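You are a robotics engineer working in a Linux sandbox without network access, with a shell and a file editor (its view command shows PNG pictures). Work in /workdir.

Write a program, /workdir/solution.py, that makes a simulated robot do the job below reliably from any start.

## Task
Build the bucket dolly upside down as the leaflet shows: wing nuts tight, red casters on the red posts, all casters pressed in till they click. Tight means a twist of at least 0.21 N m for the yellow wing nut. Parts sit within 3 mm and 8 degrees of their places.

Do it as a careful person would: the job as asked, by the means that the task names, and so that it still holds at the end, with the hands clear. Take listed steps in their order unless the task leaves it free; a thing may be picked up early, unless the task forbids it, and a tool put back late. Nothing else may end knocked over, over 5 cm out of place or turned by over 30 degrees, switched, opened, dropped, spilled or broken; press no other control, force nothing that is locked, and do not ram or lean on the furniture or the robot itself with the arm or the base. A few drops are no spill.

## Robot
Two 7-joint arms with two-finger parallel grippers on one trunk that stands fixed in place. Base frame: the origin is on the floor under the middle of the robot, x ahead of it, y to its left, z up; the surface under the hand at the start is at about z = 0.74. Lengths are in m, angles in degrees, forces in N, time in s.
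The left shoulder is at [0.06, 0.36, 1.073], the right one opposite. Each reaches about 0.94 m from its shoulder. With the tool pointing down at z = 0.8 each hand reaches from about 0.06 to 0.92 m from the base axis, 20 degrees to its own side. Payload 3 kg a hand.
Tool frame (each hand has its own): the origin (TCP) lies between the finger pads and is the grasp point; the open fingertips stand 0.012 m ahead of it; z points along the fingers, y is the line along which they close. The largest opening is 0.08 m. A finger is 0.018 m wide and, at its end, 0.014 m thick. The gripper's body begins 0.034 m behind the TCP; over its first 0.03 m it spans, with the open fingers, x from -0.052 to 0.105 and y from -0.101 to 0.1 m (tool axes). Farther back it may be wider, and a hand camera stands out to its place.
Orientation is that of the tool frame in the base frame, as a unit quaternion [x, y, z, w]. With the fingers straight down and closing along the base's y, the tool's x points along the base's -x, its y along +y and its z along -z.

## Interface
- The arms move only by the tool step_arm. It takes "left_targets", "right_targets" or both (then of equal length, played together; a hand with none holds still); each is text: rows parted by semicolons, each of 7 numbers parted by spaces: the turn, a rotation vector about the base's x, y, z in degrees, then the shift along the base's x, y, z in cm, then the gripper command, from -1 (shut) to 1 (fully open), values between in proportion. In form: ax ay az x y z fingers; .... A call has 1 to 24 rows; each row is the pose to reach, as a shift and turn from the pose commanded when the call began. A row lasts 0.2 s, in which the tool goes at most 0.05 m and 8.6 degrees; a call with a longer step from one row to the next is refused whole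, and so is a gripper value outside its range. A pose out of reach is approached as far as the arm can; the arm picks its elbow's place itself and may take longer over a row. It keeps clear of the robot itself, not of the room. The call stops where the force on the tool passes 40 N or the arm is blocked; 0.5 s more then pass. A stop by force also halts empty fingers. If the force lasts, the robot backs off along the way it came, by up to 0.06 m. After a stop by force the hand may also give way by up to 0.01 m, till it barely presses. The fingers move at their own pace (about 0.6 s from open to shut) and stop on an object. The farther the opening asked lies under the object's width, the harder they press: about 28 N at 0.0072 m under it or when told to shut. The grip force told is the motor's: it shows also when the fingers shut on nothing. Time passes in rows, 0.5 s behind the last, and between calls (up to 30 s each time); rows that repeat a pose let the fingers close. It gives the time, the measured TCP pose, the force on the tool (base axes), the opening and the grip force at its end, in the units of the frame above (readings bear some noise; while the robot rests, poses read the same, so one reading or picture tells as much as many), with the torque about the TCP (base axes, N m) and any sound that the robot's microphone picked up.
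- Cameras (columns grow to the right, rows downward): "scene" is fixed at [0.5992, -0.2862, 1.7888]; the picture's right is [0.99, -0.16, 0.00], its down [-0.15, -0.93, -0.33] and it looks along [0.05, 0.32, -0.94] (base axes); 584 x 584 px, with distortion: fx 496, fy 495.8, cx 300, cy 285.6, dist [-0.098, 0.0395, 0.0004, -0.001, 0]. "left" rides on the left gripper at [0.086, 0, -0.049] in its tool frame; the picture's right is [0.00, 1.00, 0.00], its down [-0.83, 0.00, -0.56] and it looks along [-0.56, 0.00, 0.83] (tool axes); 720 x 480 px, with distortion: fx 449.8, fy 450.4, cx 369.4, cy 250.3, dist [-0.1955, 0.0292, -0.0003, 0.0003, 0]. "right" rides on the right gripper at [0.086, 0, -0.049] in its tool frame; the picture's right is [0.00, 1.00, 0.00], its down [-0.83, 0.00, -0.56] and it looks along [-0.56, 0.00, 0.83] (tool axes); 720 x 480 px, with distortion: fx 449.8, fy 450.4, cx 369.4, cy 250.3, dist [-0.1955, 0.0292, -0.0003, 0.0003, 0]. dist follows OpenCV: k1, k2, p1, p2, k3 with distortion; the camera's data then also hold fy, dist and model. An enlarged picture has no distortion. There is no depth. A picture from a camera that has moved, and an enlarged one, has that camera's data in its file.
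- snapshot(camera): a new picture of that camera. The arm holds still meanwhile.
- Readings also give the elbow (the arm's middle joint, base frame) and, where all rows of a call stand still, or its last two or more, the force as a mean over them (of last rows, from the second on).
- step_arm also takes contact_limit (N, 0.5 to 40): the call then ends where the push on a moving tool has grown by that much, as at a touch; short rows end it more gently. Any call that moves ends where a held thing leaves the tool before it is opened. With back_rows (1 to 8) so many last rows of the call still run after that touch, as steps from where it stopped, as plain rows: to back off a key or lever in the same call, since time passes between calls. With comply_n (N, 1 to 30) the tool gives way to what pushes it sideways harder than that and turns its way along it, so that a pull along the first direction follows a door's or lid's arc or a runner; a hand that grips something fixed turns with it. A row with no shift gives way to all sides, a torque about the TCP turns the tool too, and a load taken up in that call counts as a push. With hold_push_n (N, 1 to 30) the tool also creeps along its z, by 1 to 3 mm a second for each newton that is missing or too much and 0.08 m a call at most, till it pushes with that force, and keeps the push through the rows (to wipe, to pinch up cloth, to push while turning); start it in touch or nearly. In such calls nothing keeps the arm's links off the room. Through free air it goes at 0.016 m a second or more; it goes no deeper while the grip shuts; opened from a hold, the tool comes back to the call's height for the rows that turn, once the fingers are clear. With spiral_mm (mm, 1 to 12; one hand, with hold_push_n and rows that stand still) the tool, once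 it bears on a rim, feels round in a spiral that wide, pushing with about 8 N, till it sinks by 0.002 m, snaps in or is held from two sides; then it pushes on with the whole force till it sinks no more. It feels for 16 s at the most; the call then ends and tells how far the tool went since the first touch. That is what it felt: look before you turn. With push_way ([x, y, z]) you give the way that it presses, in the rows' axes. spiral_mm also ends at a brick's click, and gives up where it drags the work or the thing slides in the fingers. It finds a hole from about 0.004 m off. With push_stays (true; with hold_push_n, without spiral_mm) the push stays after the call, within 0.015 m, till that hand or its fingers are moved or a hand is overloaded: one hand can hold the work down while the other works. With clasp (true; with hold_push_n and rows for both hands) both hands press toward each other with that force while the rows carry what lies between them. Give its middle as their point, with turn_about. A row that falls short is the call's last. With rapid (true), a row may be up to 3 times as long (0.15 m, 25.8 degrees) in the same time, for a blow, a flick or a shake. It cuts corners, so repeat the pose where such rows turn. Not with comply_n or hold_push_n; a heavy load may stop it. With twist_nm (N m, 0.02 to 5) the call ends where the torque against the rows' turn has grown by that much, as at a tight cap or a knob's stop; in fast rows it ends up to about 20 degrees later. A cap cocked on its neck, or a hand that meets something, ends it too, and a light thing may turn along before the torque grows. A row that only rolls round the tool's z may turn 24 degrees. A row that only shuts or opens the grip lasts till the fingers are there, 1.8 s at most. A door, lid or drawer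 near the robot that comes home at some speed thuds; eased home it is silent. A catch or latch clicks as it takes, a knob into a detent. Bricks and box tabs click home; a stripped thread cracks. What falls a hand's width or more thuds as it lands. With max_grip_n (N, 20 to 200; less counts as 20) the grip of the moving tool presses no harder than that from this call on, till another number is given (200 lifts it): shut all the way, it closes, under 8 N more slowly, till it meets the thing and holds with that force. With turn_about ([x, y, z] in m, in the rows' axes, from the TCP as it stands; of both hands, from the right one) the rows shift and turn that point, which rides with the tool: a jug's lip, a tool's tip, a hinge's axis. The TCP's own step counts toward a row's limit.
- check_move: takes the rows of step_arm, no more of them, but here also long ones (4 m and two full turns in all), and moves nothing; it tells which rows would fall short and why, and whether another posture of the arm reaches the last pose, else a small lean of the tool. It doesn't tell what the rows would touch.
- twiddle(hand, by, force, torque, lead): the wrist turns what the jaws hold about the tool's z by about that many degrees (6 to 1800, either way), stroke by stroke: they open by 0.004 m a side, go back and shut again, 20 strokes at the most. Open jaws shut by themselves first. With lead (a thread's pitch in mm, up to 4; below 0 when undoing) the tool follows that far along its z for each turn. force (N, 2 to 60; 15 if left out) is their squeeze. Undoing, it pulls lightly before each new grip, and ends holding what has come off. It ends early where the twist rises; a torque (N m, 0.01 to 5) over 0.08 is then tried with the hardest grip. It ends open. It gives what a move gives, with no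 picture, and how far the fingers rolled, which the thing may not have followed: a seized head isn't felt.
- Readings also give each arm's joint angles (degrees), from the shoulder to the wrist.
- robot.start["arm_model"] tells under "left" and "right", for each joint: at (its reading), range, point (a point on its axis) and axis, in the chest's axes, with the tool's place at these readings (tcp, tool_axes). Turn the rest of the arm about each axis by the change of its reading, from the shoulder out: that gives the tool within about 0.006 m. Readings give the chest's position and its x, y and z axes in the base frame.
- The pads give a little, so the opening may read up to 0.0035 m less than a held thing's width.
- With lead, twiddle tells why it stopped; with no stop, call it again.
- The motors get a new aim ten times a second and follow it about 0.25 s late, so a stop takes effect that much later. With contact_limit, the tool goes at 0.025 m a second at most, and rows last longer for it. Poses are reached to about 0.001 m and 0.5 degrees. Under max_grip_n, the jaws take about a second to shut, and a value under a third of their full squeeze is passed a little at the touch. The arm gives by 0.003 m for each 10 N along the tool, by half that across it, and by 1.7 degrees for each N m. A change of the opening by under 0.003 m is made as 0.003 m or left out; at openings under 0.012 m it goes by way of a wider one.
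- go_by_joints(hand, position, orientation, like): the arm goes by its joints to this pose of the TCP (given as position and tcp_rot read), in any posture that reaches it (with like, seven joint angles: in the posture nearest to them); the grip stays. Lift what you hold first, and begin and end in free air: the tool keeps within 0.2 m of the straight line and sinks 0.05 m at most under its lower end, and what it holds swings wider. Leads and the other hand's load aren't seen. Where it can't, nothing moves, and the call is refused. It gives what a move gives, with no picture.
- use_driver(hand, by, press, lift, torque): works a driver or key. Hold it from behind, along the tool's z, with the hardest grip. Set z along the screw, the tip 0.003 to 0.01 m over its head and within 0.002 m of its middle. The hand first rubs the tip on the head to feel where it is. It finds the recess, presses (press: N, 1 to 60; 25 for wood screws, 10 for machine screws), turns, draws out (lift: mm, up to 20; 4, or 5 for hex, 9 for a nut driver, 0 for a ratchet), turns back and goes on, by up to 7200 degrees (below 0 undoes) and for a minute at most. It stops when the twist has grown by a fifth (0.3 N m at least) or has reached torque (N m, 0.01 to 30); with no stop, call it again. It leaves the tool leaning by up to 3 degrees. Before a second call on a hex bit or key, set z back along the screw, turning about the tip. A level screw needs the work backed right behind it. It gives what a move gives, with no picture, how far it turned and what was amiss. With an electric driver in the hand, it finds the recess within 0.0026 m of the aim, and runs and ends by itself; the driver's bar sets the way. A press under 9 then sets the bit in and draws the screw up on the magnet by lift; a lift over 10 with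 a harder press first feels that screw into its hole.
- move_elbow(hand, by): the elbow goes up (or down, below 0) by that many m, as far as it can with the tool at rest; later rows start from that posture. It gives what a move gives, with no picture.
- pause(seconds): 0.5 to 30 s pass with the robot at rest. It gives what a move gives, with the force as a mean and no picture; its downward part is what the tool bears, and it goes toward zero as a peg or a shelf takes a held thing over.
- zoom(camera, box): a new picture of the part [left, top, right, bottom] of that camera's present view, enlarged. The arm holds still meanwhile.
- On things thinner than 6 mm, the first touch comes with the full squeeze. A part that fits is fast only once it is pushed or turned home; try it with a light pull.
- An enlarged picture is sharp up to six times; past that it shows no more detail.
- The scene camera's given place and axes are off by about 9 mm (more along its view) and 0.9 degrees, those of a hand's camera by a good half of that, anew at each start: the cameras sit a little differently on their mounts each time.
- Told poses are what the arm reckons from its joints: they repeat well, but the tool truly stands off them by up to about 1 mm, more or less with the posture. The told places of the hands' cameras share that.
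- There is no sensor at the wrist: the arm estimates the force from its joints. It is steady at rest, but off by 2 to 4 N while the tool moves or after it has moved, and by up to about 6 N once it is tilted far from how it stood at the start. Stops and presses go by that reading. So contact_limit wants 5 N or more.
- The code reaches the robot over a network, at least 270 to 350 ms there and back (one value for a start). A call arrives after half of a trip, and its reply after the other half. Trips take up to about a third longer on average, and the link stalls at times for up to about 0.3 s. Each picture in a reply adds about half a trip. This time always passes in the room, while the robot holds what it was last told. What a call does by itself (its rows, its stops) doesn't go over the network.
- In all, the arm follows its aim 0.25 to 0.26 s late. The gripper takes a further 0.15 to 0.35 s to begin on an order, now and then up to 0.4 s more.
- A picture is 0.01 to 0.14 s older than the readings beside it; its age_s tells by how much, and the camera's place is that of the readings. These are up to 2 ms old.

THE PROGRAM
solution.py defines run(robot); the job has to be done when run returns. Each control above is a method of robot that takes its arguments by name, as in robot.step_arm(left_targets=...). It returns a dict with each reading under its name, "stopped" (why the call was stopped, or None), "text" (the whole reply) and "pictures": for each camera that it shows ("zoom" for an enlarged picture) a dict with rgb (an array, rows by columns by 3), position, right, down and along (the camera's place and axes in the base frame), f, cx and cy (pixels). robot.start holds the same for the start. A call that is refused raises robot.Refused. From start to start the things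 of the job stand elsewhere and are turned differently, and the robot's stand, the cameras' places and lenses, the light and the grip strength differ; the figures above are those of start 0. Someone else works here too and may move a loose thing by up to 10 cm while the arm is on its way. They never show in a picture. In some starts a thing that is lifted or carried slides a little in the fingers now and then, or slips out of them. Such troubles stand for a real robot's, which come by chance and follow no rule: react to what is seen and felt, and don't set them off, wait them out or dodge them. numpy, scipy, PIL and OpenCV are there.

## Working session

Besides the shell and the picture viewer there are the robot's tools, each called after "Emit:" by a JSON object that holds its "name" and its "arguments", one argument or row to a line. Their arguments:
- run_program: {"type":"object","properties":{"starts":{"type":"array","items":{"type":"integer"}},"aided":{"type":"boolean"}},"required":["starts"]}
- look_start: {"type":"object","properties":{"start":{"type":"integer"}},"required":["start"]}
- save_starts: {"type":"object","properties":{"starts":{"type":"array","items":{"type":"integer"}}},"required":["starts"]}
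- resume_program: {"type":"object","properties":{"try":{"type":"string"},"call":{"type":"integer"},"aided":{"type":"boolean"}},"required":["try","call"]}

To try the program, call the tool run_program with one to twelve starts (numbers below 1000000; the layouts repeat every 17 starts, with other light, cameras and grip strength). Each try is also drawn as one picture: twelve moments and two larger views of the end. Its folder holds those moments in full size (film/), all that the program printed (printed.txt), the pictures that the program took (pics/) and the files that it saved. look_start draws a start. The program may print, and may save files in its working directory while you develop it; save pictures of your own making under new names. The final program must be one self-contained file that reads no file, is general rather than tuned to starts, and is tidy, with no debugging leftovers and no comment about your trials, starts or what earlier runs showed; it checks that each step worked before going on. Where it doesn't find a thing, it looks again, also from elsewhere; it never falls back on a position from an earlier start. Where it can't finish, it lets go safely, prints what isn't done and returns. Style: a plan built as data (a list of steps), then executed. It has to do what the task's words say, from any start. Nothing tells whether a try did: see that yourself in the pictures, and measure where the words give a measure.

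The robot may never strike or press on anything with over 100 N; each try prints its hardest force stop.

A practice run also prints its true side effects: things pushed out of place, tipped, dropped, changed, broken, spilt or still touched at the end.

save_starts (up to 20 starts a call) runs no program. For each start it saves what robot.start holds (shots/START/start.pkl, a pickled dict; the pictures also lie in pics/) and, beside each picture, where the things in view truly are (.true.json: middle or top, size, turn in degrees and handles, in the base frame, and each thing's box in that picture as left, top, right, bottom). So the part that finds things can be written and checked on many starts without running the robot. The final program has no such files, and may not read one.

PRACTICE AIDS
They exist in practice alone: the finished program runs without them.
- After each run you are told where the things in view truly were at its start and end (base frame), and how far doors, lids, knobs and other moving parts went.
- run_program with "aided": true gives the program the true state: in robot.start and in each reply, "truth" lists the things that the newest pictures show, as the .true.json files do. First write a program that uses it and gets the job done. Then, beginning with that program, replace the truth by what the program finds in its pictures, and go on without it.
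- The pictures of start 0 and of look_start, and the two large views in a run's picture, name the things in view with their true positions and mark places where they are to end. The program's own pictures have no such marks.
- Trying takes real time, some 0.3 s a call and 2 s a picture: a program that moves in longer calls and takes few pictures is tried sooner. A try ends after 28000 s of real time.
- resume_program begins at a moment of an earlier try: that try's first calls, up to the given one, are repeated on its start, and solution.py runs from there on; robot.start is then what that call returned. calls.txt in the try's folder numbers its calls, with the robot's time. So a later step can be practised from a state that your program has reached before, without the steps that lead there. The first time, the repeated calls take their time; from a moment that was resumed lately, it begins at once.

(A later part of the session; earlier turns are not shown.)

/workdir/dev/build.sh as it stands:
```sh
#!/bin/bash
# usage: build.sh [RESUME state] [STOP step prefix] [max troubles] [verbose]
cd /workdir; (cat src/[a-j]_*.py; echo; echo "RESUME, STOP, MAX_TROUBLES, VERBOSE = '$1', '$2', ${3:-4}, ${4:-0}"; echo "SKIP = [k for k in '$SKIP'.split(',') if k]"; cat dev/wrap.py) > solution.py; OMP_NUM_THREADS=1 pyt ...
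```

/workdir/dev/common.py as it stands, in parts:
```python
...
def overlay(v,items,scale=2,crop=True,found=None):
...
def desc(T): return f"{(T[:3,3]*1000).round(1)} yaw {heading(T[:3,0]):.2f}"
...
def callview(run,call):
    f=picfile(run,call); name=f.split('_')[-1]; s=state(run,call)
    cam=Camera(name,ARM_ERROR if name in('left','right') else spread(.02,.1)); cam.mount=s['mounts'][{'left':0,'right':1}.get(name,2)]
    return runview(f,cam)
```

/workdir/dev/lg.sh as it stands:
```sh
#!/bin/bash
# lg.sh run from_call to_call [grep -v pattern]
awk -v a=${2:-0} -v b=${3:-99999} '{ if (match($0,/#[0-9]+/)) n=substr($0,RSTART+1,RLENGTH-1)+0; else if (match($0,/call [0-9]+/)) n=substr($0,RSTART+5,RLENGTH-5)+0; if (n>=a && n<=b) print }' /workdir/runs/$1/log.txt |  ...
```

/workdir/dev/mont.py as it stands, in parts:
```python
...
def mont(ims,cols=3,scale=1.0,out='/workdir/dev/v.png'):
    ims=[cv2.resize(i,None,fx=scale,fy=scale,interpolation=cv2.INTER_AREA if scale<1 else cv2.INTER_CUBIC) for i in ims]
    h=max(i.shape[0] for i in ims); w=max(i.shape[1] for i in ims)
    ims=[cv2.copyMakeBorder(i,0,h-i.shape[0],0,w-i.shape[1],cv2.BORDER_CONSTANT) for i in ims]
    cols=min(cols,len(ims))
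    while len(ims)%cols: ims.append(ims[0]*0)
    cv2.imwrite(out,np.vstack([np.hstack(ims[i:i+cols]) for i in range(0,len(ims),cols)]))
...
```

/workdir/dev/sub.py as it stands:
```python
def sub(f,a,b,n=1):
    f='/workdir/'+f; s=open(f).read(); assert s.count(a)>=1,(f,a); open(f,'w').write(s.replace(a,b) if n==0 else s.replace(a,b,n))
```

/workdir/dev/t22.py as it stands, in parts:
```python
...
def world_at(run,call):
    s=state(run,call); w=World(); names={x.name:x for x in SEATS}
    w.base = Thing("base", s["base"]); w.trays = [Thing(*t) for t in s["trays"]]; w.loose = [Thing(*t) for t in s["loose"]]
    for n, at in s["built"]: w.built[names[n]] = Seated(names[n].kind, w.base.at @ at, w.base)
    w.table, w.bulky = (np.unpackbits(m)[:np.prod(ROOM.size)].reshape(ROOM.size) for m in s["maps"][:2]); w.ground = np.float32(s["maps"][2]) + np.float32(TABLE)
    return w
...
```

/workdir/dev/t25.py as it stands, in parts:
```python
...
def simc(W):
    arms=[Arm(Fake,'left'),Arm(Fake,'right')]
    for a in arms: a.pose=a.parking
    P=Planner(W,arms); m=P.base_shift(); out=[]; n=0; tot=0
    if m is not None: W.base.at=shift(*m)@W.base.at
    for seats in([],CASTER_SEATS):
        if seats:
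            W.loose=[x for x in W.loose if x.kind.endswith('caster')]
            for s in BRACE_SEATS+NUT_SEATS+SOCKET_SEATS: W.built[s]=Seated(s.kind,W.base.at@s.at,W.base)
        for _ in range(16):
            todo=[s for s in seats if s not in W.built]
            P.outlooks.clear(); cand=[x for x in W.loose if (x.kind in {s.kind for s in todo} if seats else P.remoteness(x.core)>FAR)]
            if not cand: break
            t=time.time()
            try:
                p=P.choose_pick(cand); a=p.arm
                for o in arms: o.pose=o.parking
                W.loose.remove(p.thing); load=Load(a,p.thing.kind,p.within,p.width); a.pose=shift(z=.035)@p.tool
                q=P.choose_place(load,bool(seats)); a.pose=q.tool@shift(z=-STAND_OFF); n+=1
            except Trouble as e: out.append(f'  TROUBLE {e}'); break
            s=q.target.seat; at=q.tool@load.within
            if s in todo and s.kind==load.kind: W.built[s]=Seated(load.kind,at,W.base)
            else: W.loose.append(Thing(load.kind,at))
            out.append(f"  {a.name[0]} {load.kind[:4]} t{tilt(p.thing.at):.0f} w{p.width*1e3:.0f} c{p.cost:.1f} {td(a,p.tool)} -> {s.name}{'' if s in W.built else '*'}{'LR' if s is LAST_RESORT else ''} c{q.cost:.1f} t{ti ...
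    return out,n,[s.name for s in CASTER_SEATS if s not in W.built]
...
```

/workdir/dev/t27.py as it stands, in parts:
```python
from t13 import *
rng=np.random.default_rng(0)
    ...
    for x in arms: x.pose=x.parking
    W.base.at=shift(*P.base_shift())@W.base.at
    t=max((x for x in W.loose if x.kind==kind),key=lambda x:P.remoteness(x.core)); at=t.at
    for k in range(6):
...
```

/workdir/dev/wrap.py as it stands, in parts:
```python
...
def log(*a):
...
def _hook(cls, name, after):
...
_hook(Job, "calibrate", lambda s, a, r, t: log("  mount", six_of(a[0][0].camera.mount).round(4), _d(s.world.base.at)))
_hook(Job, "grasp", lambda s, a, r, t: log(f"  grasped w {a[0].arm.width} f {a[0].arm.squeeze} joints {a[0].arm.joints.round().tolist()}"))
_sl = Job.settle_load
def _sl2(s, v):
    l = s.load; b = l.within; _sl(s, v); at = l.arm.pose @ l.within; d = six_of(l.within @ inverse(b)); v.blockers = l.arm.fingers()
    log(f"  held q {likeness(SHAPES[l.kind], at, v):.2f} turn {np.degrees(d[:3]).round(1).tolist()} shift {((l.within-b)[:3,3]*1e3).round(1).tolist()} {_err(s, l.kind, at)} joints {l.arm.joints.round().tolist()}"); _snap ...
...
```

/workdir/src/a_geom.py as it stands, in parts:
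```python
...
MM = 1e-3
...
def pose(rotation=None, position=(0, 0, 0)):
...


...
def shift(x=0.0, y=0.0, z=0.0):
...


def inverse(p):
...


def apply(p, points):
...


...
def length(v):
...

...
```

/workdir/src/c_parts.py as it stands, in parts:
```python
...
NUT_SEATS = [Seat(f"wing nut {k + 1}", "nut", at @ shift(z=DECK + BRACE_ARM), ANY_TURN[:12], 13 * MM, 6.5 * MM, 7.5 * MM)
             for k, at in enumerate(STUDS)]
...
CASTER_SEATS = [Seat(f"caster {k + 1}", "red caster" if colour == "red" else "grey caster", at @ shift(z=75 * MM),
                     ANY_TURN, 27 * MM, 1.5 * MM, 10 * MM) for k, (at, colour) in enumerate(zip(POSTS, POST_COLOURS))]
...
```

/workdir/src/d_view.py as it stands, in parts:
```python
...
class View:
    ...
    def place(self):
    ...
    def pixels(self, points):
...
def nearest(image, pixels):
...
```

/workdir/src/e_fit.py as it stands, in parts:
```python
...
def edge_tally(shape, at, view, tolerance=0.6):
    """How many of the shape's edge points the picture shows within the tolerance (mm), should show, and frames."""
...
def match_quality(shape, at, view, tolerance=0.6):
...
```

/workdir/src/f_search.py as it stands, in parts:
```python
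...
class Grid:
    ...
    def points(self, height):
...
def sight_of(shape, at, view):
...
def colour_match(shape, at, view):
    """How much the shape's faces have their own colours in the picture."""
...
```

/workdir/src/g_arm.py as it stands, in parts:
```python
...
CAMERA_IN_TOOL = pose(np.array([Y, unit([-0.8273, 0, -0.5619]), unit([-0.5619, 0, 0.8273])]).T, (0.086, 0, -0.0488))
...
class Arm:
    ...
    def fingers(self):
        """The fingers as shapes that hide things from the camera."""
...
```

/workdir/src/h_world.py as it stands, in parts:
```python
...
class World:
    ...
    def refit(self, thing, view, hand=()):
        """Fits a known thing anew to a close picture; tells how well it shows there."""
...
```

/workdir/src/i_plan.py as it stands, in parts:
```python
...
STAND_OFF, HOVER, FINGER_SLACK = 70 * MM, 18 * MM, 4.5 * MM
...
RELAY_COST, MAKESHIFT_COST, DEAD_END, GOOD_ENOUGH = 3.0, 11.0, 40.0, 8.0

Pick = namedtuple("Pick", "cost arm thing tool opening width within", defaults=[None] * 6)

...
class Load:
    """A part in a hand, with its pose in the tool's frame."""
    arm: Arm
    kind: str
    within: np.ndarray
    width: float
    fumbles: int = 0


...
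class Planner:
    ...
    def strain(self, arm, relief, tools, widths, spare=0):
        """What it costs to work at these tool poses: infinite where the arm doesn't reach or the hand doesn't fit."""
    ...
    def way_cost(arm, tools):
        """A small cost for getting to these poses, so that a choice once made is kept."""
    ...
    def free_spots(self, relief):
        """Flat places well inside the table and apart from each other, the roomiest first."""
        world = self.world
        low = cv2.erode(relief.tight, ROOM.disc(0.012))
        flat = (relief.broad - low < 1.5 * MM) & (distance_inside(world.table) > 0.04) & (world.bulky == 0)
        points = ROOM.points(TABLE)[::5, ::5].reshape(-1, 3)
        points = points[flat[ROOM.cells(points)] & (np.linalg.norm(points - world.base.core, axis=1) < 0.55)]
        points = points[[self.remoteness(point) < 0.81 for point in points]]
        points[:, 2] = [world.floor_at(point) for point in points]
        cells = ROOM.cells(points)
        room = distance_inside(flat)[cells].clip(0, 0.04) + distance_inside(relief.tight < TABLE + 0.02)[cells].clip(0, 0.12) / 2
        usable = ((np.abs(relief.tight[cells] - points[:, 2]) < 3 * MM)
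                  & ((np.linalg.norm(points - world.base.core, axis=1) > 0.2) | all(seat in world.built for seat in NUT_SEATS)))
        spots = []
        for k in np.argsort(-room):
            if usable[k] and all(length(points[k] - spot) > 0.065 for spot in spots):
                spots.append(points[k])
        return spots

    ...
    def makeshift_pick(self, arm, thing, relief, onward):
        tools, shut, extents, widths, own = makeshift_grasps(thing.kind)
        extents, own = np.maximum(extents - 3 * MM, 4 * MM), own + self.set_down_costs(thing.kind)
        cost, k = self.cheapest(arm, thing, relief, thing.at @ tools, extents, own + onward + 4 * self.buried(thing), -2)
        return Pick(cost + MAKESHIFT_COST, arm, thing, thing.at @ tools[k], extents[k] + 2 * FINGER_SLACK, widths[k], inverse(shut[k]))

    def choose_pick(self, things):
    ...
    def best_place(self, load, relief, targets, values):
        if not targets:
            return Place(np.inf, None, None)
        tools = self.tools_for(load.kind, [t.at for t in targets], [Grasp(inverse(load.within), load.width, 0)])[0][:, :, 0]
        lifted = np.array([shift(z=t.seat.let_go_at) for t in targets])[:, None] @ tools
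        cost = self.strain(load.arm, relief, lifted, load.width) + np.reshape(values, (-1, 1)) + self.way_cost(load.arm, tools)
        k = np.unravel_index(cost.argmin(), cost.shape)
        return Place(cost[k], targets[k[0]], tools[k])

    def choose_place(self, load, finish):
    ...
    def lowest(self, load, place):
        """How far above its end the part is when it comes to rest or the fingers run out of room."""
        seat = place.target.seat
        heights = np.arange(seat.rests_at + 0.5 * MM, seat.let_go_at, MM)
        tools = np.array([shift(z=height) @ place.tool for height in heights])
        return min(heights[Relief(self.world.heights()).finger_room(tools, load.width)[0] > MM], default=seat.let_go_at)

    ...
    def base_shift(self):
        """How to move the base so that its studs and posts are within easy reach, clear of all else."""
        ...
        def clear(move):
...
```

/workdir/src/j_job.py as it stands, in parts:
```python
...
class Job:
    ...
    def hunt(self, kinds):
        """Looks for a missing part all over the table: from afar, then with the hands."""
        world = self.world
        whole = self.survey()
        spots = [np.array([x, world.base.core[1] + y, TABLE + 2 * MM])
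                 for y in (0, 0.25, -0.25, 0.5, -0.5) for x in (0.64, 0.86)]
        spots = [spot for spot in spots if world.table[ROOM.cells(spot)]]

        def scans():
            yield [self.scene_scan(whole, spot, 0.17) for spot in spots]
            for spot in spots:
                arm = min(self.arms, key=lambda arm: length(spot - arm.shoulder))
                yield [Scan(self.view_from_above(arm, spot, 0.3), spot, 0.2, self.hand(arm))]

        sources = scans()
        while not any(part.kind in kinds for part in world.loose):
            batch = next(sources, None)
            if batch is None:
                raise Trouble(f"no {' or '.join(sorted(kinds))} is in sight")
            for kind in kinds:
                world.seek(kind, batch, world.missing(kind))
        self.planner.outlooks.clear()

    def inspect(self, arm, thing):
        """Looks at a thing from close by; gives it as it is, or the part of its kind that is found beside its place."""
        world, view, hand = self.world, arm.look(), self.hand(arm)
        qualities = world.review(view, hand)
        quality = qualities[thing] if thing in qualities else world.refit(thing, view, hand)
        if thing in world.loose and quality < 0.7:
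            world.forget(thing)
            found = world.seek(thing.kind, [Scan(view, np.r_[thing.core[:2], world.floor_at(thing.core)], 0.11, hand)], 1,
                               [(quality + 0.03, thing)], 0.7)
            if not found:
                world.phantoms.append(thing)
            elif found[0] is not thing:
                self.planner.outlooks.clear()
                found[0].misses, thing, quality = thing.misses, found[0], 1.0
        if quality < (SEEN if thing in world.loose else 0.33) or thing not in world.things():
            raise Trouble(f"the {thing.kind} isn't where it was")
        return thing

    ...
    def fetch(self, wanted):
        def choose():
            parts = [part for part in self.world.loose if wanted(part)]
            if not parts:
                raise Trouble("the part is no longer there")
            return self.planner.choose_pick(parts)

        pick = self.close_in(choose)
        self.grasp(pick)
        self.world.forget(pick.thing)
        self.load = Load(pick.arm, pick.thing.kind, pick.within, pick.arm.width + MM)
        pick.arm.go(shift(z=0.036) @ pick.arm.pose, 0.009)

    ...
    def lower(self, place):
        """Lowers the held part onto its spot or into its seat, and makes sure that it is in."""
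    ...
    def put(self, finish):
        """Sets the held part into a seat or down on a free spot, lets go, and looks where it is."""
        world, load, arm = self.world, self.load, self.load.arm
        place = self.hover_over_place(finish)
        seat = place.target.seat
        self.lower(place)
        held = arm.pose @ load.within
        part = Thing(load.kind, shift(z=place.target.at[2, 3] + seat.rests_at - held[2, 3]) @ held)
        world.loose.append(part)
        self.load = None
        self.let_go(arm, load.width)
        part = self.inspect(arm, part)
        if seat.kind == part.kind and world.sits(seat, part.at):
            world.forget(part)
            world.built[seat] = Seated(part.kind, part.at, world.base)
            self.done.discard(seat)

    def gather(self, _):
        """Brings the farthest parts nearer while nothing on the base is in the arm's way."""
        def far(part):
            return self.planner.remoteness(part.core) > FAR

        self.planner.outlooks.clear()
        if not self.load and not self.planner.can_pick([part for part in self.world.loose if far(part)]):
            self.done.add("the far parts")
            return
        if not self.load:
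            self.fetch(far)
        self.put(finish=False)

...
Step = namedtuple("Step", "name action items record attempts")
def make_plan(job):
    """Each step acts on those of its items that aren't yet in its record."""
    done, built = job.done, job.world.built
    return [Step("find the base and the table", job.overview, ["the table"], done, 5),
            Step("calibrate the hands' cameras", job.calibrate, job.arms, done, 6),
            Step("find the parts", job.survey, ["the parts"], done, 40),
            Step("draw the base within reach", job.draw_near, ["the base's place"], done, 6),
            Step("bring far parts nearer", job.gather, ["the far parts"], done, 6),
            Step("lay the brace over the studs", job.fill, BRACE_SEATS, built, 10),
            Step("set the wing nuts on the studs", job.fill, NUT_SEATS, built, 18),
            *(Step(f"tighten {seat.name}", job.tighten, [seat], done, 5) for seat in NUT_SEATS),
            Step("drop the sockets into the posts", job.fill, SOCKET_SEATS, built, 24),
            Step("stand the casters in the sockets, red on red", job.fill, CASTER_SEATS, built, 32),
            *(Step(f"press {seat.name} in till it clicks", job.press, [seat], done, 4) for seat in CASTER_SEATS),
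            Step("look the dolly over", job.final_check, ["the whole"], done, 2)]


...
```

```bash
cd /workdir/dev; export OMP_NUM_THREADS=1
python - <<'E'
from sub import sub
sub('src/i_plan.py','''        usable = ((np.abs(relief.tight[cells] - points[:, 2]) < 3 * MM)
                  & ((np.linalg.norm(points - world.base.core, axis=1) > 0.2) | all(seat in world.built for seat in NUT_SEATS)))
''','''        lane = 0.0 if all(seat in world.built for seat in NUT_SEATS) else 0.24
        usable = (np.abs(relief.tight[cells] - points[:, 2]) < 3 * MM) & (np.abs(points - world.base.core)[:, 1] >= lane)
''')
sub('src/i_plan.py','"""Flat places well inside the table and apart from each other, the roomiest first."""','"""Flat places on the table, the roomiest first; none near the base while it may yet be moved."""')
sub('src/j_job.py','def gather(self, _):','def gather(self, rounds):')
sub('src/j_job.py','self.done.add("the far parts")','self.done.add(rounds[0])')
sub('src/j_job.py','''            Step("draw the base within reach", job.draw_near, ["the base's place"], done, 6),
            Step("bring far parts nearer", job.gather, ["the far parts"], done, 6),''','''            Step("bring far parts nearer", job.gather, ["the far parts"], done, 7),
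            Step("draw the base within reach", job.draw_near, ["the base's place"], done, 6),
            Step("bring the other far parts nearer", job.gather, ["the other far parts"], done, 5),''')
s=open('t25.py').read()
s=s.replace("""    P=Planner(W,arms); m=P.base_shift(); out=[]; n=0; tot=0
    if m is not None: W.base.at=shift(*m)@W.base.at
    for seats in([],CASTER_SEATS):
""","""    P=Planner(W,arms); out=[]; n=0; tot=0
    for seats in((),[],CASTER_SEATS):
        if seats==[]:
            m=P.base_shift(); out.append(f'  shift {m}')
            if m is not None: W.base.at=shift(*m)@W.base.at
""")
open('t25.py','w').write(s)
E
sed -i 's/^    W.base.at=shift(\*P.base_shift())@W.base.at$//' t27.py; (python t27.py > sim_a.txt 2>&1 &) ; python t25.py 2 14 0 | sed 's/ bend [0-9]* sl [0-9]*//g' | cut -c1-170; cat sim_a.txt
```

```text
start 2 moves 8 left [] 52s
  r red  t100 w61 c22.9 (0.94,-0.31) lean 41@-23 tw -94 -> a free spot* c15.3 t98 (0.61,0.29) lean 31@-2 tw 135 14s
  shift [-0.095 -0.05   0.   ]
  r grey t0 w30 c2.6 (0.65,-0.34) lean 0@4 tw -39 -> caster 1 c1.5 t0 (0.82,-0.17) lean 0@19 tw -26 2s
  r red  t82 w50 c9.2 (0.72,-0.41) lean 22@-102 tw -16 -> caster 3 c7.8 t0 (0.57,-0.06) lean 62@80 tw -80 9s
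  l red  t98 w30 c10.4 (0.62,0.28) lean 38@75 tw 6 -> caster 4 c8.7 t0 (0.56,-0.21) lean 60@-66 tw -98 9s
  r grey t95 w50 c12.5 (0.82,-0.39) lean 7@-70 tw 30 -> a free spot* c10.6 t91 (0.61,-0.49) lean 1@-90 tw 84 5s
  r grey t91 w50 c6.6 (0.61,-0.49) lean 41@-90 tw 8 -> caster 2 c5.5 t0 (0.73,-0.03) lean 50@69 tw -72 1s
  r grey t89 w50 c15.3 (0.74,-0.36) lean 9@169 tw 54 -> a free spot* c11.2 t91 (0.73,-0.45) lean 11@-120 tw -10 12s
  r grey t91 w50 c7.6 (0.73,-0.44) lean 31@-120 tw 2 -> caster 5 c7.0 t0 (0.70,-0.29) lean 60@114 tw -93 0s
start 14 moves 10 left [] 53s
  TROUBLE no grasp brings the grey caster to its seat
  shift [-0.11 -0.06  0.  ]
  TROUBLE no grasp brings the grey caster to its seat
  r grey t0 w30 c2.5 (0.65,-0.35) lean 0@92 tw -44 -> caster 1 c1.5 t0 (0.83,-0.17) lean 0@90 tw -29 1s
  r red  t91 w50 c11.9 (0.83,-0.29) lean 2@-121 tw -64 -> a free spot* c10.9 t91 (0.69,-0.44) lean 1@-60 tw -81 9s
  r red  t91 w50 c7.7 (0.69,-0.44) lean 41@-60 tw -3 -> caster 3 c6.4 t0 (0.57,-0.08) lean 50@104 tw -93 1s
  r grey t98 w50 c15.0 (0.84,-0.43) lean 14@69 tw 76 -> a free spot* c11.2 t91 (0.63,0.05) lean 9@87 tw -21 10s
  r grey t91 w50 c6.6 (0.63,0.05) lean 41@-60 tw -5 -> caster 2 c5.1 t0 (0.72,-0.03) lean 50@74 tw -73 1s
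  r red  t96 w10 c14.8 (0.78,-0.38) lean 6@-169 tw 40 -> a free spot* c12.6 t98 (0.84,-0.49) lean 8@-60 tw -78 10s
  r red  t98 w30 c8.9 (0.81,-0.44) lean 38@-60 tw -28 -> caster 4 c7.9 t0 (0.58,-0.24) lean 60@104 tw -103 5s
  r grey t84 w10 c20.7 (0.92,-0.25) lean 30@-2 tw -60 -> a free spot* c18.1 t91 (0.62,0.06) lean 31@-18 tw 46 5s
  r grey t91 w10 c12.5 (0.63,0.06) lean 1@90 tw -10 -> a free spot* c12.0 t91 (0.83,-0.43) lean 1@60 tw -21 4s
  r grey t91 w50 c8.2 (0.81,-0.48) lean 31@60 tw 121 -> caster 5 c6.9 t0 (0.72,-0.29) lean 60@104 tw -91 2s
start 0 moves 7 left [] 30s
  r red  t81 w50 c20.3 (0.90,-0.28) lean 17@15 tw -128 -> a cup* c8.7 t0 (0.72,-0.24) lean 56@112 tw -55 5s
  shift [-0.075  0.04   0.   ]
  r red  t0 w30 c1.7 (0.72,-0.24) lean 0@127 tw 56 -> caster 4 c1.8 t0 (0.74,-0.08) lean 0@-48 tw 64 1s
  l grey t0 w30 c2.7 (0.60,-0.25) lean 10@-91 tw -2 -> caster 5 c1.8 t0 (0.79,0.06) lean 10@-87 tw -27 1s
  r grey t90 w50 c9.6 (0.84,-0.27) lean 30@92 tw 118 -> caster 1 c7.8 t0 (0.65,0.15) lean 60@123 tw -75 7s
  r red  t91 w50 c9.7 (0.81,-0.37) lean 41@96 tw 103 -> caster 3 c6.4 t0 (0.58,-0.10) lean 50@108 tw -94 7s
  r grey t86 w50 c15.9 (0.74,-0.29) lean 13@-115 tw -46 -> a free spot* c11.6 t91 (0.74,-0.37) lean 1@-45 tw 120 8s
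  r grey t91 w50 c7.8 (0.74,-0.38) lean 41@-45 tw -12 -> caster 2 c6.7 t0 (0.52,0.05) lean 50@93 tw -90 0s
2 21.7 (0.94,-0.31) lean 41@-23 tw -94 bend 27 sl 2 0.061200000000000004 False
2 21.9 (0.94,-0.31) lean 41@-24 tw -94 bend 29 sl 2 0.061200000000000004 False
2 24.1 (0.94,-0.31) lean 41@-23 tw -95 bend 28 sl 1 0.061200000000000004 False
2 21.7 (0.94,-0.31) lean 42@-23 tw -95 bend 28 sl 1 0.061200000000000004 False
2 24.1 (0.94,-0.31) lean 41@-25 tw -96 bend 29 sl 1 0.061200000000000004 False
2 22.5 (0.94,-0.31) lean 41@-23 tw -95 bend 28 sl 1 0.061200000000000004 False
{'left': np.float64(1.1441229017785053), 'right': np.float64(1.1449259530858438)}
14 inf (0.95,-0.28) lean 70@27 tw 10 bend 21 sl -7 0.03 False
14 inf (0.95,-0.28) lean 70@27 tw 10 bend 22 sl -6 0.03 False
14 inf (0.95,-0.28) lean 72@26 tw 8 bend 21 sl -6 0.03 False
14 inf (0.95,-0.28) lean 72@28 tw 9 bend 24 sl -8 0.03 False
14 inf (0.95,-0.28) lean 71@27 tw 8 bend 22 sl -9 0.03 False
14 inf (0.95,-0.28) lean 70@26 tw 11 bend 20 sl -6 0.03 False
{'left': np.float64(0.7701384700951257), 'right': np.float64(0.6568250278785381)}
```

```bash
cd /workdir/dev; export OMP_NUM_THREADS=1
python - <<'E'
from sub import sub
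sub('src/i_plan.py','"cost arm thing tool opening width within", defaults=[None] * 6)','"cost arm thing tool opening width within firm", defaults=[None, None, True])')
sub('src/i_plan.py','''    width: float
    fumbles''','''    width: float
    firm: bool = True
    fumbles''')
sub('src/i_plan.py','''        return Pick(cost + MAKESHIFT_COST, arm, thing, thing.at @ tools[k], extents[k] + 2 * FINGER_SLACK, widths[k], inverse(shut[k]))''','''        return Pick(cost + MAKESHIFT_COST, arm, thing, thing.at @ tools[k], extents[k] + 2 * FINGER_SLACK, widths[k],
                    inverse(shut[k]), firm=False)''')
sub('src/i_plan.py','''        cost = self.strain(load.arm, relief, lifted, load.width) + np.reshape(values, (-1, 1)) + self.way_cost(load.arm, tools)
''','''        cost = self.strain(load.arm, relief, lifted, load.width) + np.reshape(values, (-1, 1)) + self.way_cost(load.arm, tools)
        if not load.firm:
            cost += 12 * np.linalg.norm(tools[..., :3, 3] - load.arm.pose[:3, 3], axis=-1)
''')
sub('src/j_job.py','pick.within, pick.arm.width + MM)','pick.within, pick.arm.width + MM, pick.firm)')
sub('src/j_job.py','''                self.planner.outlooks.clear()
                found[0].misses, thing, quality = thing.misses, found[0], 1.0
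''','''                self.planner.outlooks.clear()
                found[0].misses, thing, quality = thing.misses, found[0], float(length(found[0].core - thing.core) < 0.025)
''')
sub('src/j_job.py','"""Looks at a thing from close by; gives it as it is, or the part of its kind that is found beside its place."""','"""Looks at a thing from close by; gives it as it is, or the part of its kind that lies about in its place."""')
sub('src/j_job.py','''        seat = place.target.seat
        self.lower(place)''','''        seat, heard = place.target.seat, arm.snaps
        self.lower(place)''')
sub('src/j_job.py','''            self.done.discard(seat)

''','''            self.done.discard(seat)
            if seat in CASTER_SEATS and arm.snaps > heard:
                self.done.add(seat)

''')
s=open('t25.py').read(); s=s.replace("p.within,p.width)","p.within,p.width,p.firm)"); open('t25.py','w').write(s)
s=open('wrap.py').read()
s=s.replace('''_hook(Job, "grasp",''','''_hook(Arm, "grip", lambda s, a, r, t: a[0] == 0 and log(f"    shut w {s.width} F {s.force.tolist()}"))
_hook(Job, "grasp",''')
s=s.replace('''    l = s.load; b = l.within; _sl(s, v);''','''    l = s.load; b = l.within; os.makedirs("held", exist_ok=True); pickle.dump((l.kind, b, l.arm.width), open(f"held/{s.robot.n}.pkl", "wb")); _sl(s, v);''')
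open('wrap.py','w').write(s)
E
python t25.py 2 | sed 's/ bend [0-9]* sl [0-9]*//g' | cut -c1-170 | head -4; cd ..; dev/build.sh '' '' 14
```

```text
start 2 moves 8 left [] 41s
  r red  t100 w61 c22.9 (0.94,-0.31) lean 41@-23 tw -94 -> a free spot* c20.1 t98 (0.65,-0.45) lean 31@163 tw -115 10s
  shift [-0.095 -0.05   0.   ]
  r grey t0 w30 c2.0 (0.65,-0.34) lean 0@4 tw -39 -> caster 1 c1.5 t0 (0.82,-0.17) lean 0@19 tw -26 2s
built
```

Emit:
{"name": "run_program", "arguments": {
  "starts": [104,116,115,110]
}}

```text
start 104: the program ran to its end; ended at 871 s after 286 calls; force stops 0; side effects: none; picture: runs/024_start104/film.png
truly, at the start (base frame, m): dolly base middle [0.793, -0.103, 0.773], turned -96.0 degrees; three-armed brace middle [0.86, 0.17, 0.755], turned -90.0 degrees; white caster socket middle [0.65, 0.22, 0.76], turned -90.0 degrees; white caster socket middle [0.65, 0.17, 0.76], turned -90.0 degrees; white caster socket middle [0.65, 0.12, 0.76], turned -90.0 degrees; white caster socket middle [0.764, 0.183, 0.76], turned 41.0 degrees; white caster socket middle [0.702, 0.151, 0.76], turned -99.0 degrees; yellow wing nut middle [0.697, 0.286, 0.749], turned 32.0 degrees; yellow wing nut middle [0.793, 0.284, 0.749], turned 134.0 degrees; yellow wing nut middle [0.755, 0.12, 0.753], turned 0.0 degrees; grey caster middle [0.648, -0.345, 0.791], turned -94.0 degrees; red caster middle [0.725, -0.432, 0.757], turned -168.0 degrees; grey caster middle [0.726, -0.362, 0.76], turned 78.0 degrees; grey caster middle [0.841, -0.392, 0.761], turned -110.0 degrees; red caster middle [0.951, -0.325, 0.76], turned 165.0 degrees; teal caster tray middle [0.776, -0.351, 0.757], turned -94.0 degrees
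truly, at the end (base frame, m): dolly base middle [0.703, -0.143, 0.773], turned -96.0 degrees; three-armed brace middle [0.86, 0.17, 0.755], turned -90.0 degrees; white caster socket middle [0.65, 0.22, 0.76], turned -90.0 degrees; white caster socket middle [0.65, 0.17, 0.76], turned -90.0 degrees; white caster socket middle [0.65, 0.12, 0.76], turned -90.0 degrees; white caster socket middle [0.764, 0.183, 0.76], turned 41.0 degrees; white caster socket middle [0.702, 0.151, 0.76], turned -99.0 degrees; yellow wing nut middle [0.697, 0.286, 0.749], turned 32.0 degrees; yellow wing nut middle [0.793, 0.284, 0.749], turned 134.0 degrees; yellow wing nut middle [0.755, 0.12, 0.753], turned 0.0 degrees; grey caster middle [0.648, -0.345, 0.791], turned -94.0 degrees; red caster middle [0.725, -0.432, 0.757], turned -168.0 degrees; grey caster middle [0.726, -0.362, 0.76], turned 78.0 degrees; grey caster middle [0.841, -0.392, 0.761], turned -110.0 degrees; red caster middle [0.79, -0.44, 0.766], turned -60.0 degrees
lay the brace over the studs: the brace isn't where it was
lay the brace over the studs: the brace isn't where it was
lay the brace over the studs: the brace isn't where it was
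lay the brace over the studs: no grasp brings the brace to its seat
lay the brace over the studs: no brace is in sight
lay the brace over the studs: no brace is in sight
lay the brace over the studs: no brace is in sight
lay the brace over the studs: no grasp brings the brace to its seat
lay the brace over the studs: no grasp brings the brace to its seat
lay the brace over the studs: no grasp brings the brace to its seat
set the wing nuts on the studs: the part beneath isn't in place
set the wing nuts on the studs: the part beneath isn't in place
set the wing nuts on the studs: the part beneath isn't in place
set the wing nuts on the studs: the part beneath isn't in place
set the wing nuts on the studs: the part beneath isn't in place

start 116: the program ran to its end; ended at 1304 s after 508 calls; force stops 1, the hardest at 40 N; side effects: none; picture: runs/024_start116/film.png
truly, at the start (base frame, m): dolly base middle [0.814, -0.093, 0.773], turned -91.0 degrees; three-armed brace middle [0.86, 0.17, 0.755], turned -90.0 degrees; white caster socket middle [0.737, 0.265, 0.756], turned 149.0 degrees; white caster socket middle [0.65, 0.17, 0.76], turned -90.0 degrees; white caster socket middle [0.65, 0.12, 0.76], turned -90.0 degrees; white caster socket middle [0.693, 0.156, 0.76], turned 179.0 degrees; white caster socket middle [0.797, 0.264, 0.756], turned -140.0 degrees; yellow wing nut middle [0.657, 0.289, 0.749], turned 57.0 degrees; yellow wing nut middle [0.755, 0.17, 0.753], turned 0.0 degrees; yellow wing nut middle [0.755, 0.12, 0.753], turned 0.0 degrees; grey caster middle [0.652, -0.348, 0.791], turned -90.0 degrees; red caster middle [0.813, -0.378, 0.77], turned 5.0 degrees; grey caster middle [0.815, -0.414, 0.759], turned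 70.0 degrees; grey caster middle [0.946, -0.269, 0.755], turned 26.0 degrees; red caster middle [0.846, -0.303, 0.766], turned -154.0 degrees; grey socket tray middle [0.78, 0.17, 0.748], turned -90.0 degrees
truly, at the end (base frame, m): dolly base middle [0.722, -0.148, 0.773], turned -94.0 degrees; three-armed brace middle [0.724, -0.148, 0.787], turned -94.0 degrees; white caster socket middle [0.595, -0.219, 0.798], turned -172.0 degrees; yellow wing nut middle [0.767, -0.151, 0.791], turned -58.0 degrees; yellow wing nut middle [0.683, -0.095, 0.791], turned -34.0 degrees; yellow wing nut middle [0.677, -0.195, 0.791], turned 126.0 degrees; grey caster middle [0.758, -0.033, 0.831], turned -94.0 degrees; red caster middle [0.597, -0.23, 0.831], turned -79.0 degrees; grey caster middle [0.833, -0.152, 0.831], turned 161.0 degrees; grey caster middle [0.732, -0.274, 0.831], turned 161.0 degrees; red caster middle [0.595, -0.057, 0.831], turned 161.0 degrees
drop the sockets into the posts: stopped in row 3 (left hand): it sank and bears again, or is held from two sides; the commanded pose is now the measured one
drop the sockets into the posts: stopped in row 3 (left hand): it sank and bears again, or is held from two sides; the commanded pose is now the measured one
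press caster 3 in till it clicks: stopped in row 1 (right hand): the force on the tool passed its limit at 40 N (the readings are from after the stop); the commanded pose is now the measured one
The dolly is built.

start 115: the program ran to its end; ended at 1117 s after 482 calls; force stops 1, the hardest at 40 N; side effects: none; picture: runs/024_start115/film.png
truly, at the start (base frame, m): dolly base middle [0.788, -0.074, 0.773], turned 90.0 degrees; three-armed brace middle [0.81, 0.22, 0.755], turned -90.0 degrees; white caster socket middle [0.584, 0.21, 0.76], turned 86.0 degrees; white caster socket middle [0.732, 0.315, 0.756], turned 127.0 degrees; white caster socket middle [0.6, 0.17, 0.76], turned -90.0 degrees; white caster socket middle [0.653, 0.316, 0.756], turned 136.0 degrees; white caster socket middle [0.68, 0.228, 0.76], turned 133.0 degrees; yellow wing nut middle [0.778, 0.317, 0.749], turned 170.0 degrees; yellow wing nut middle [0.604, 0.323, 0.749], turned -115.0 degrees; yellow wing nut middle [0.705, 0.17, 0.753], turned 0.0 degrees; grey caster middle [0.602, -0.298, 0.791], turned -90.0 degrees; red caster middle [0.664, -0.37, 0.757], turned 68.0 degrees; grey caster middle [0.755, -0.389, 0.758], turned 170.0 degrees; grey caster middle [0.799, -0.289, 0.791], turned 164.0 degrees; red caster middle [0.858, -0.298, 0.791], turned -90.0 degrees; grey socket tray middle [0.73, 0.22, 0.748], turned -90.0 degrees
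truly, at the end (base frame, m): dolly base middle [0.684, -0.02, 0.773], turned 81.0 degrees; three-armed brace middle [0.682, -0.02, 0.787], turned 81.0 degrees; white caster socket middle [0.564, 0.0, 0.798], turned 93.0 degrees; white caster socket middle [0.818, 0.038, 0.798], turned 119.0 degrees; white caster socket middle [0.635, -0.142, 0.798], turned -84.0 degrees; white caster socket middle [0.792, -0.118, 0.798], turned 21.0 degrees; yellow wing nut middle [0.717, -0.077, 0.791], turned 130.0 degrees; yellow wing nut middle [0.639, -0.013, 0.791], turned -153.0 degrees; yellow wing nut middle [0.733, 0.022, 0.791], turned -42.0 degrees; grey caster middle [0.678, 0.1, 0.831], turned -84.0 degrees; red caster middle [0.807, 0.043, 0.831], turned 156.0 degrees; grey caster middle [0.553, -0.002, 0.831], turned -173.0 degrees; grey caster middle [0.624, -0.14, 0.831], turned 170.0 degrees; red caster middle [0.783, -0.125, 0.831], turned -145.0 degrees
drop the sockets into the posts: stopped in row 3 (left hand): it sank and bears again, or is held from two sides; the commanded pose is now the measured one
stand the casters in the sockets, red on red: the red caster doesn't go into its place
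press caster 1 in till it clicks: stopped in row 1 (right hand): the force on the tool passed its limit at 40 N (the readings are from after the stop); the commanded pose is now the measured one
The dolly is built.

start 110: the program ran to its end; ended at 1295 s after 516 calls; force stops 0; side effects: none; picture: runs/024_start110/film.png
truly, at the start (base frame, m): dolly base middle [0.806, 0.064, 0.773], turned -88.0 degrees; three-armed brace middle [0.86, 0.346, 0.755], turned -1.0 degrees; white caster socket middle [0.65, 0.37, 0.76], turned -90.0 degrees; white caster socket middle [0.65, 0.32, 0.76], turned -90.0 degrees; white caster socket middle [0.65, 0.27, 0.76], turned -90.0 degrees; white caster socket middle [0.686, 0.425, 0.756], turned -113.0 degrees; white caster socket middle [0.762, 0.318, 0.76], turned 20.0 degrees; yellow wing nut middle [0.754, 0.392, 0.753], turned -167.0 degrees; yellow wing nut middle [0.741, 0.433, 0.749], turned -57.0 degrees; yellow wing nut middle [0.755, 0.27, 0.753], turned 0.0 degrees; grey caster middle [0.652, -0.198, 0.791], turned -90.0 degrees; red caster middle [0.73, -0.212, 0.766], turned 111.0 degrees; grey caster middle [0.802, -0.267, 0.756], turned 57.0 degrees; grey caster middle [0.844, -0.198, 0.791], turned -90.0 degrees; red caster middle [0.851, -0.125, 0.759], turned -90.0 degrees; teal caster tray middle [0.78, -0.195, 0.757], turned -90.0 degrees
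truly, at the end (base frame, m): dolly base middle [0.714, 0.1, 0.773], turned -97.0 degrees; three-armed brace middle [0.697, 0.115, 0.787], turned 23.0 degrees; white caster socket middle [0.836, 0.085, 0.798], turned -51.0 degrees; white caster socket middle [0.727, -0.031, 0.798], turned -110.0 degrees; yellow wing nut middle [0.759, 0.094, 0.791], turned 166.0 degrees; yellow wing nut middle [0.679, 0.155, 0.791], turned -107.0 degrees; yellow wing nut middle [0.667, 0.055, 0.791], turned -33.0 degrees; grey caster middle [0.729, -0.042, 0.831], turned -82.0 degrees; red caster middle [0.575, 0.03, 0.831], turned -142.0 degrees; grey caster middle [0.749, 0.228, 0.831], turned 158.0 degrees; grey caster middle [0.826, 0.08, 0.831], turned -157.0 degrees; red caster middle [0.593, 0.198, 0.831], turned 158.0 degrees
The dolly is built.
```

```bash
cd /workdir; W=200 dev/lg.sh 024_start104 11 130 | cut -c1-200 | head -90
```

```text
  mount [-0.005   0.0016  0.0035 -0.0045 -0.0028  0.0006] [780.9, -101.4, 739.2] yaw -95.5 tilt 0.0
== calibrate the hands' cameras [call 11, t 26, real 65, cpu 10]
  mount [-0.0047  0.005  -0.0019 -0.0018  0.0016  0.0004] [780.8, -101.6, 739.7] yaw -95.7 tilt 0.0
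== find the parts [call 22, t 56, real 124, cpu 15]
  seek brace 1 [[846.0, 169.0, 759.0, 0]] [1s]
  seek socket 5 [[651.0, 220.0, 753.0, 0], [651.0, 120.0, 753.0, 0], [651.0, 170.0, 753.0, 0], [703.0, 151.0, 753.0, 0], [765.0, 183.0, 753.0, 0]] [1s]
  seek nut 3 [[699.0, 286.0, 746.0, 0], [794.0, 284.0, 746.0, 0], [756.0, 120.0, 750.0, 0]] [1s]
  seek red caster 2 [[718.0, -414.0, 760.0, 81], [953.0, -305.0, 758.0, 98]] [3s]
  seek grey caster 3 [[648.0, -347.0, 811.0, 0], [821.0, -387.0, 759.0, 93], [745.0, -364.0, 760.0, 90]] [4s]
== bring far parts nearer [call 29, t 72, real 179, cpu 32]
  pick red caster c22.9 w61/68 r (0.941,-0.308,0.769) lean 41@-21 tw -95 bend 26 sl 3 part [958.1, -343.4, 758.7] yaw 166.1 tilt 98.1 [10s]
  pick red caster c22.9 w61/68 r (0.941,-0.308,0.769) lean 41@-21 tw -95 bend 26 sl 3 part [958.1, -343.4, 758.7] yaw 166.1 tilt 98.1 [1s]
  review red cast:0.81 | base [780.8, -101.6, 739.6] yaw -95.7 tilt 0.0 [0s]
  seen red caster q 0.81 [958.5, -343.9, 757.9] yaw 165.3 tilt 99.2  hand yaw 171.8
  pick red caster c21.8 w61/68 r (0.941,-0.308,0.767) lean 41@-22 tw -95 bend 27 sl 2 part [958.5, -343.9, 757.9] yaw 165.3 tilt 99.2 [0s]
    #34 step r 7 {cl: 8.0}   p [0.941, -0.308, 0.7679] yaw 172.2 F [1.3, -1.6, 0.9] Tz -0.09 w 0.0679
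    shut w 0.0604 F [1.4, -1.5, 1.0]
  grasped w 0.0604 f 30.0 joints [6.0, 86.0, -5.0, 34.0, -32.0, 26.0, -140.0]
  place a free spot c19.0 r (0.793,-0.457,0.780) lean 31@43 tw -36 bend 31 sl 100 t98 [2s]
  held q 0.87 turn [-0.2, -0.0, 0.1] shift [-0.2, -0.7, -0.1]  joints [-25.0, 51.0, 18.0, 91.0, 29.0, 25.0, -68.0]
  review base:0.66 | base [780.8, -101.8, 740.0] yaw -95.7 tilt 0.0 [1s]
    #41 step r 1 {cl: 6}   p [0.7926, -0.4565, 0.7807] yaw 27.8 F [0.4, -1.2, -0.2] Tz -0.02 w 0.0604
  review base:0.79 caster t:0.68 red cast:0.88 grey cas:0.83 grey cas:0.87 red cast:0.85 | base [781.8, -99.8, 739.7] yaw -95.6 tilt 0.0 [2s]
  seen red caster q 0.85 [781.3, -424.6, 756.9] yaw -63.5 tilt 97.9  hand yaw 27.8
== bring far parts nearer [call 44, t 137, real 291, cpu 51]
== draw the base within reach [call 44, t 137, real 291, cpu 51]
  shift [-0.09 -0.05  0.  ]
  pick base c1.6 w34/47 r (0.665,-0.168,0.801) lean 0@21 tw -7 bend 35 sl 168 part [781.8, -99.8, 739.7] yaw -95.6 tilt 0.0 [0s]
  review base:0.72 | base [780.6, -101.7, 739.9] yaw -95.7 tilt 0.0 [3s]
  seen base q 0.72 [780.6, -101.7, 739.9] yaw -95.7 tilt 0.0  hand yaw 69.2
  pick base c0.1 w34/47 r (0.664,-0.170,0.801) lean 0@22 tw -7 bend 35 sl 170 part [780.6, -101.7, 739.9] yaw -95.7 tilt 0.0 [0s]
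  shift [-0.09 -0.04  0.  ]
    #48 step r 7 {cl: 8.0}   p [0.6646, -0.1703, 0.8006] yaw 69.6 F [2.1, -0.4, 0.4] Tz -0.06 w 0.0475
    shut w 0.0329 F [1.7, -0.4, 0.9]
  grasped w 0.0329 f 29.9 joints [12.0, 38.0, 6.0, 107.0, -6.0, 36.0, -49.0]
    #50 step r 20 {cl: 16}   p [0.5745, -0.2105, 0.801] yaw 69.7 F [2.5, -0.6, 0.5] Tz -0.04 w 0.0329
== bring the other far parts nearer [call 54, t 161, real 342, cpu 56]
== lay the brace over the studs [call 54, t 161, real 342, cpu 56]
  pick brace c2.1 w36/45 l (0.845,0.170,0.766) lean 10@-43 tw 9 bend 48 sl 19 part [845.9, 169.5, 743.9] yaw 30.0 tilt 0.3 [0s]
  review base:0.65 socket t:0.79 brace:0.35 socket:0.49 nut:0.90 | base [691.3, -142.7, 739.2] yaw -95.4 tilt 0.0 [3s]
  seek brace 1 [] [2s]
  TROUBLE the brace isn't where it was
== get clear [call 57, t 173, real 365, cpu 61]
== find the parts [call 59, t 182, real 374, cpu 61]
  seek brace 1 [[846.0, 169.0, 759.0, 0]] [0s]
== lay the brace over the studs [call 64, t 187, real 399, cpu 71]
  pick brace c2.3 w36/45 l (0.845,0.170,0.766) lean 10@-13 tw 44 bend 45 sl 24 part [845.9, 169.5, 743.9] yaw 30.0 tilt 0.3 [0s]
  review socket t:0.80 nut:0.93 brace:0.37 | base [690.8, -141.3, 739.4] yaw -95.6 tilt 0.0 [1s]
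  seek brace 1 [] [2s]
  TROUBLE the brace isn't where it was
== get clear [call 66, t 203, real 421, cpu 74]
== find the parts [call 68, t 209, real 429, cpu 74]
  seek brace 1 [[846.0, 169.0, 759.0, 0]] [8s]
== lay the brace over the studs [call 73, t 214, real 468, cpu 93]
  pick brace c2.3 w36/45 l (0.845,0.169,0.766) lean 10@31 tw 95 bend 51 sl 15 part [845.9, 169.5, 743.9] yaw 30.0 tilt 0.3 [0s]
  review socket t:0.79 socket:0.46 nut:0.91 brace:0.40 | base [690.8, -141.3, 739.4] yaw -95.6 tilt 0.0 [2s]
  seek brace 1 [] [3s]
  TROUBLE the brace isn't where it was
== get clear [call 75, t 241, real 500, cpu 98]
== find the parts [call 77, t 249, real 509, cpu 98]
  seek brace 1 [] [7s]
== lay the brace over the studs [call 82, t 254, real 542, cpu 115]
  seek brace 1 [] [6s]
  seek brace 1 [] [14s]
  seek brace 1 [] [2s]
  seek brace 1 [[1030.0, -247.0, 762.0, 29]] [2s]
  TROUBLE no grasp brings the brace to its seat
== get clear [call 100, t 320, real 674, cpu 152]
== find the parts [call 100, t 320, real 674, cpu 152]
  seek brace 1 [] [8s]
== lay the brace over the studs [call 105, t 329, real 713, cpu 174]
  seek brace 1 [] [7s]
  seek brace 1 [] [14s]
  seek brace 1 [] [2s]
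  seek brace 1 [] [2s]
  seek brace 1 [] [4s]
  seek brace 1 [] [4s]
```

```bash
cd /workdir/dev; export OMP_NUM_THREADS=1; cat > t28.py <<'E'
from t22 import *
run='024_start104'; ims=[]
for call in (57,66,75):
    v=callview(run,call); W=world_at(run,call-1); t=[x for x in W.loose if x.kind=='brace'][0]; arm=Arm(Fake,'left'); arm.pose=v.told@inverse(CAMERA_IN_TOOL); arm.width=.045
    q=W.refit(t,v,arm.fingers()); print(q,match_quality(t.shape,t.at,v),colour_match(t.shape,t.at,v),edge_tally(t.shape,t.at,v),desc(t.at))
    ims+=[overlay(v,[(t.shape,t.at)],1,False),v.rgb[:,:,::-1].copy()]
    s=sight_of(t.shape,t.at,v); px=v.pixels(apply(t.at,s.face)); print(np.percentile(nearest(v.smooth,px),[10,50,90],axis=0))
mont(ims[:4],2,1)
E
python t28.py
```

```text
0.3531759451037725 0.5071804661787832 0.09279908239841461 (np.float64(172.46623397708112), np.float64(340.04904659771745), np.int64(530)) [845.9 169.5 743.9] yaw 29.96
[[ 92.1797 116.6823 135.1665]
 [173.2081 210.9804 232.2887]
 [193.7505 236.6701 254.5554]]
0.37024737313285894 0.7480899571503069 0.1243063285946846 (np.float64(257.4696259247926), np.float64(344.16933881263367), np.int64(508)) [845.9 169.5 743.9] yaw 29.96
[[ 91.7075 114.5268 129.0025]
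 [185.9567 228.5886 250.8785]
 [212.0911 254.1275 254.9682]]
0.39724288998916624 0.68572409179124 0.14890454709529877 (np.float64(234.28162258647106), np.float64(341.6558137464348), np.int64(522)) [845.9 169.5 743.9] yaw 29.96
[[120.4982 148.4202 165.5593]
 [189.3437 230.3265 253.2111]
 [203.4907 245.9898 254.9031]]
```

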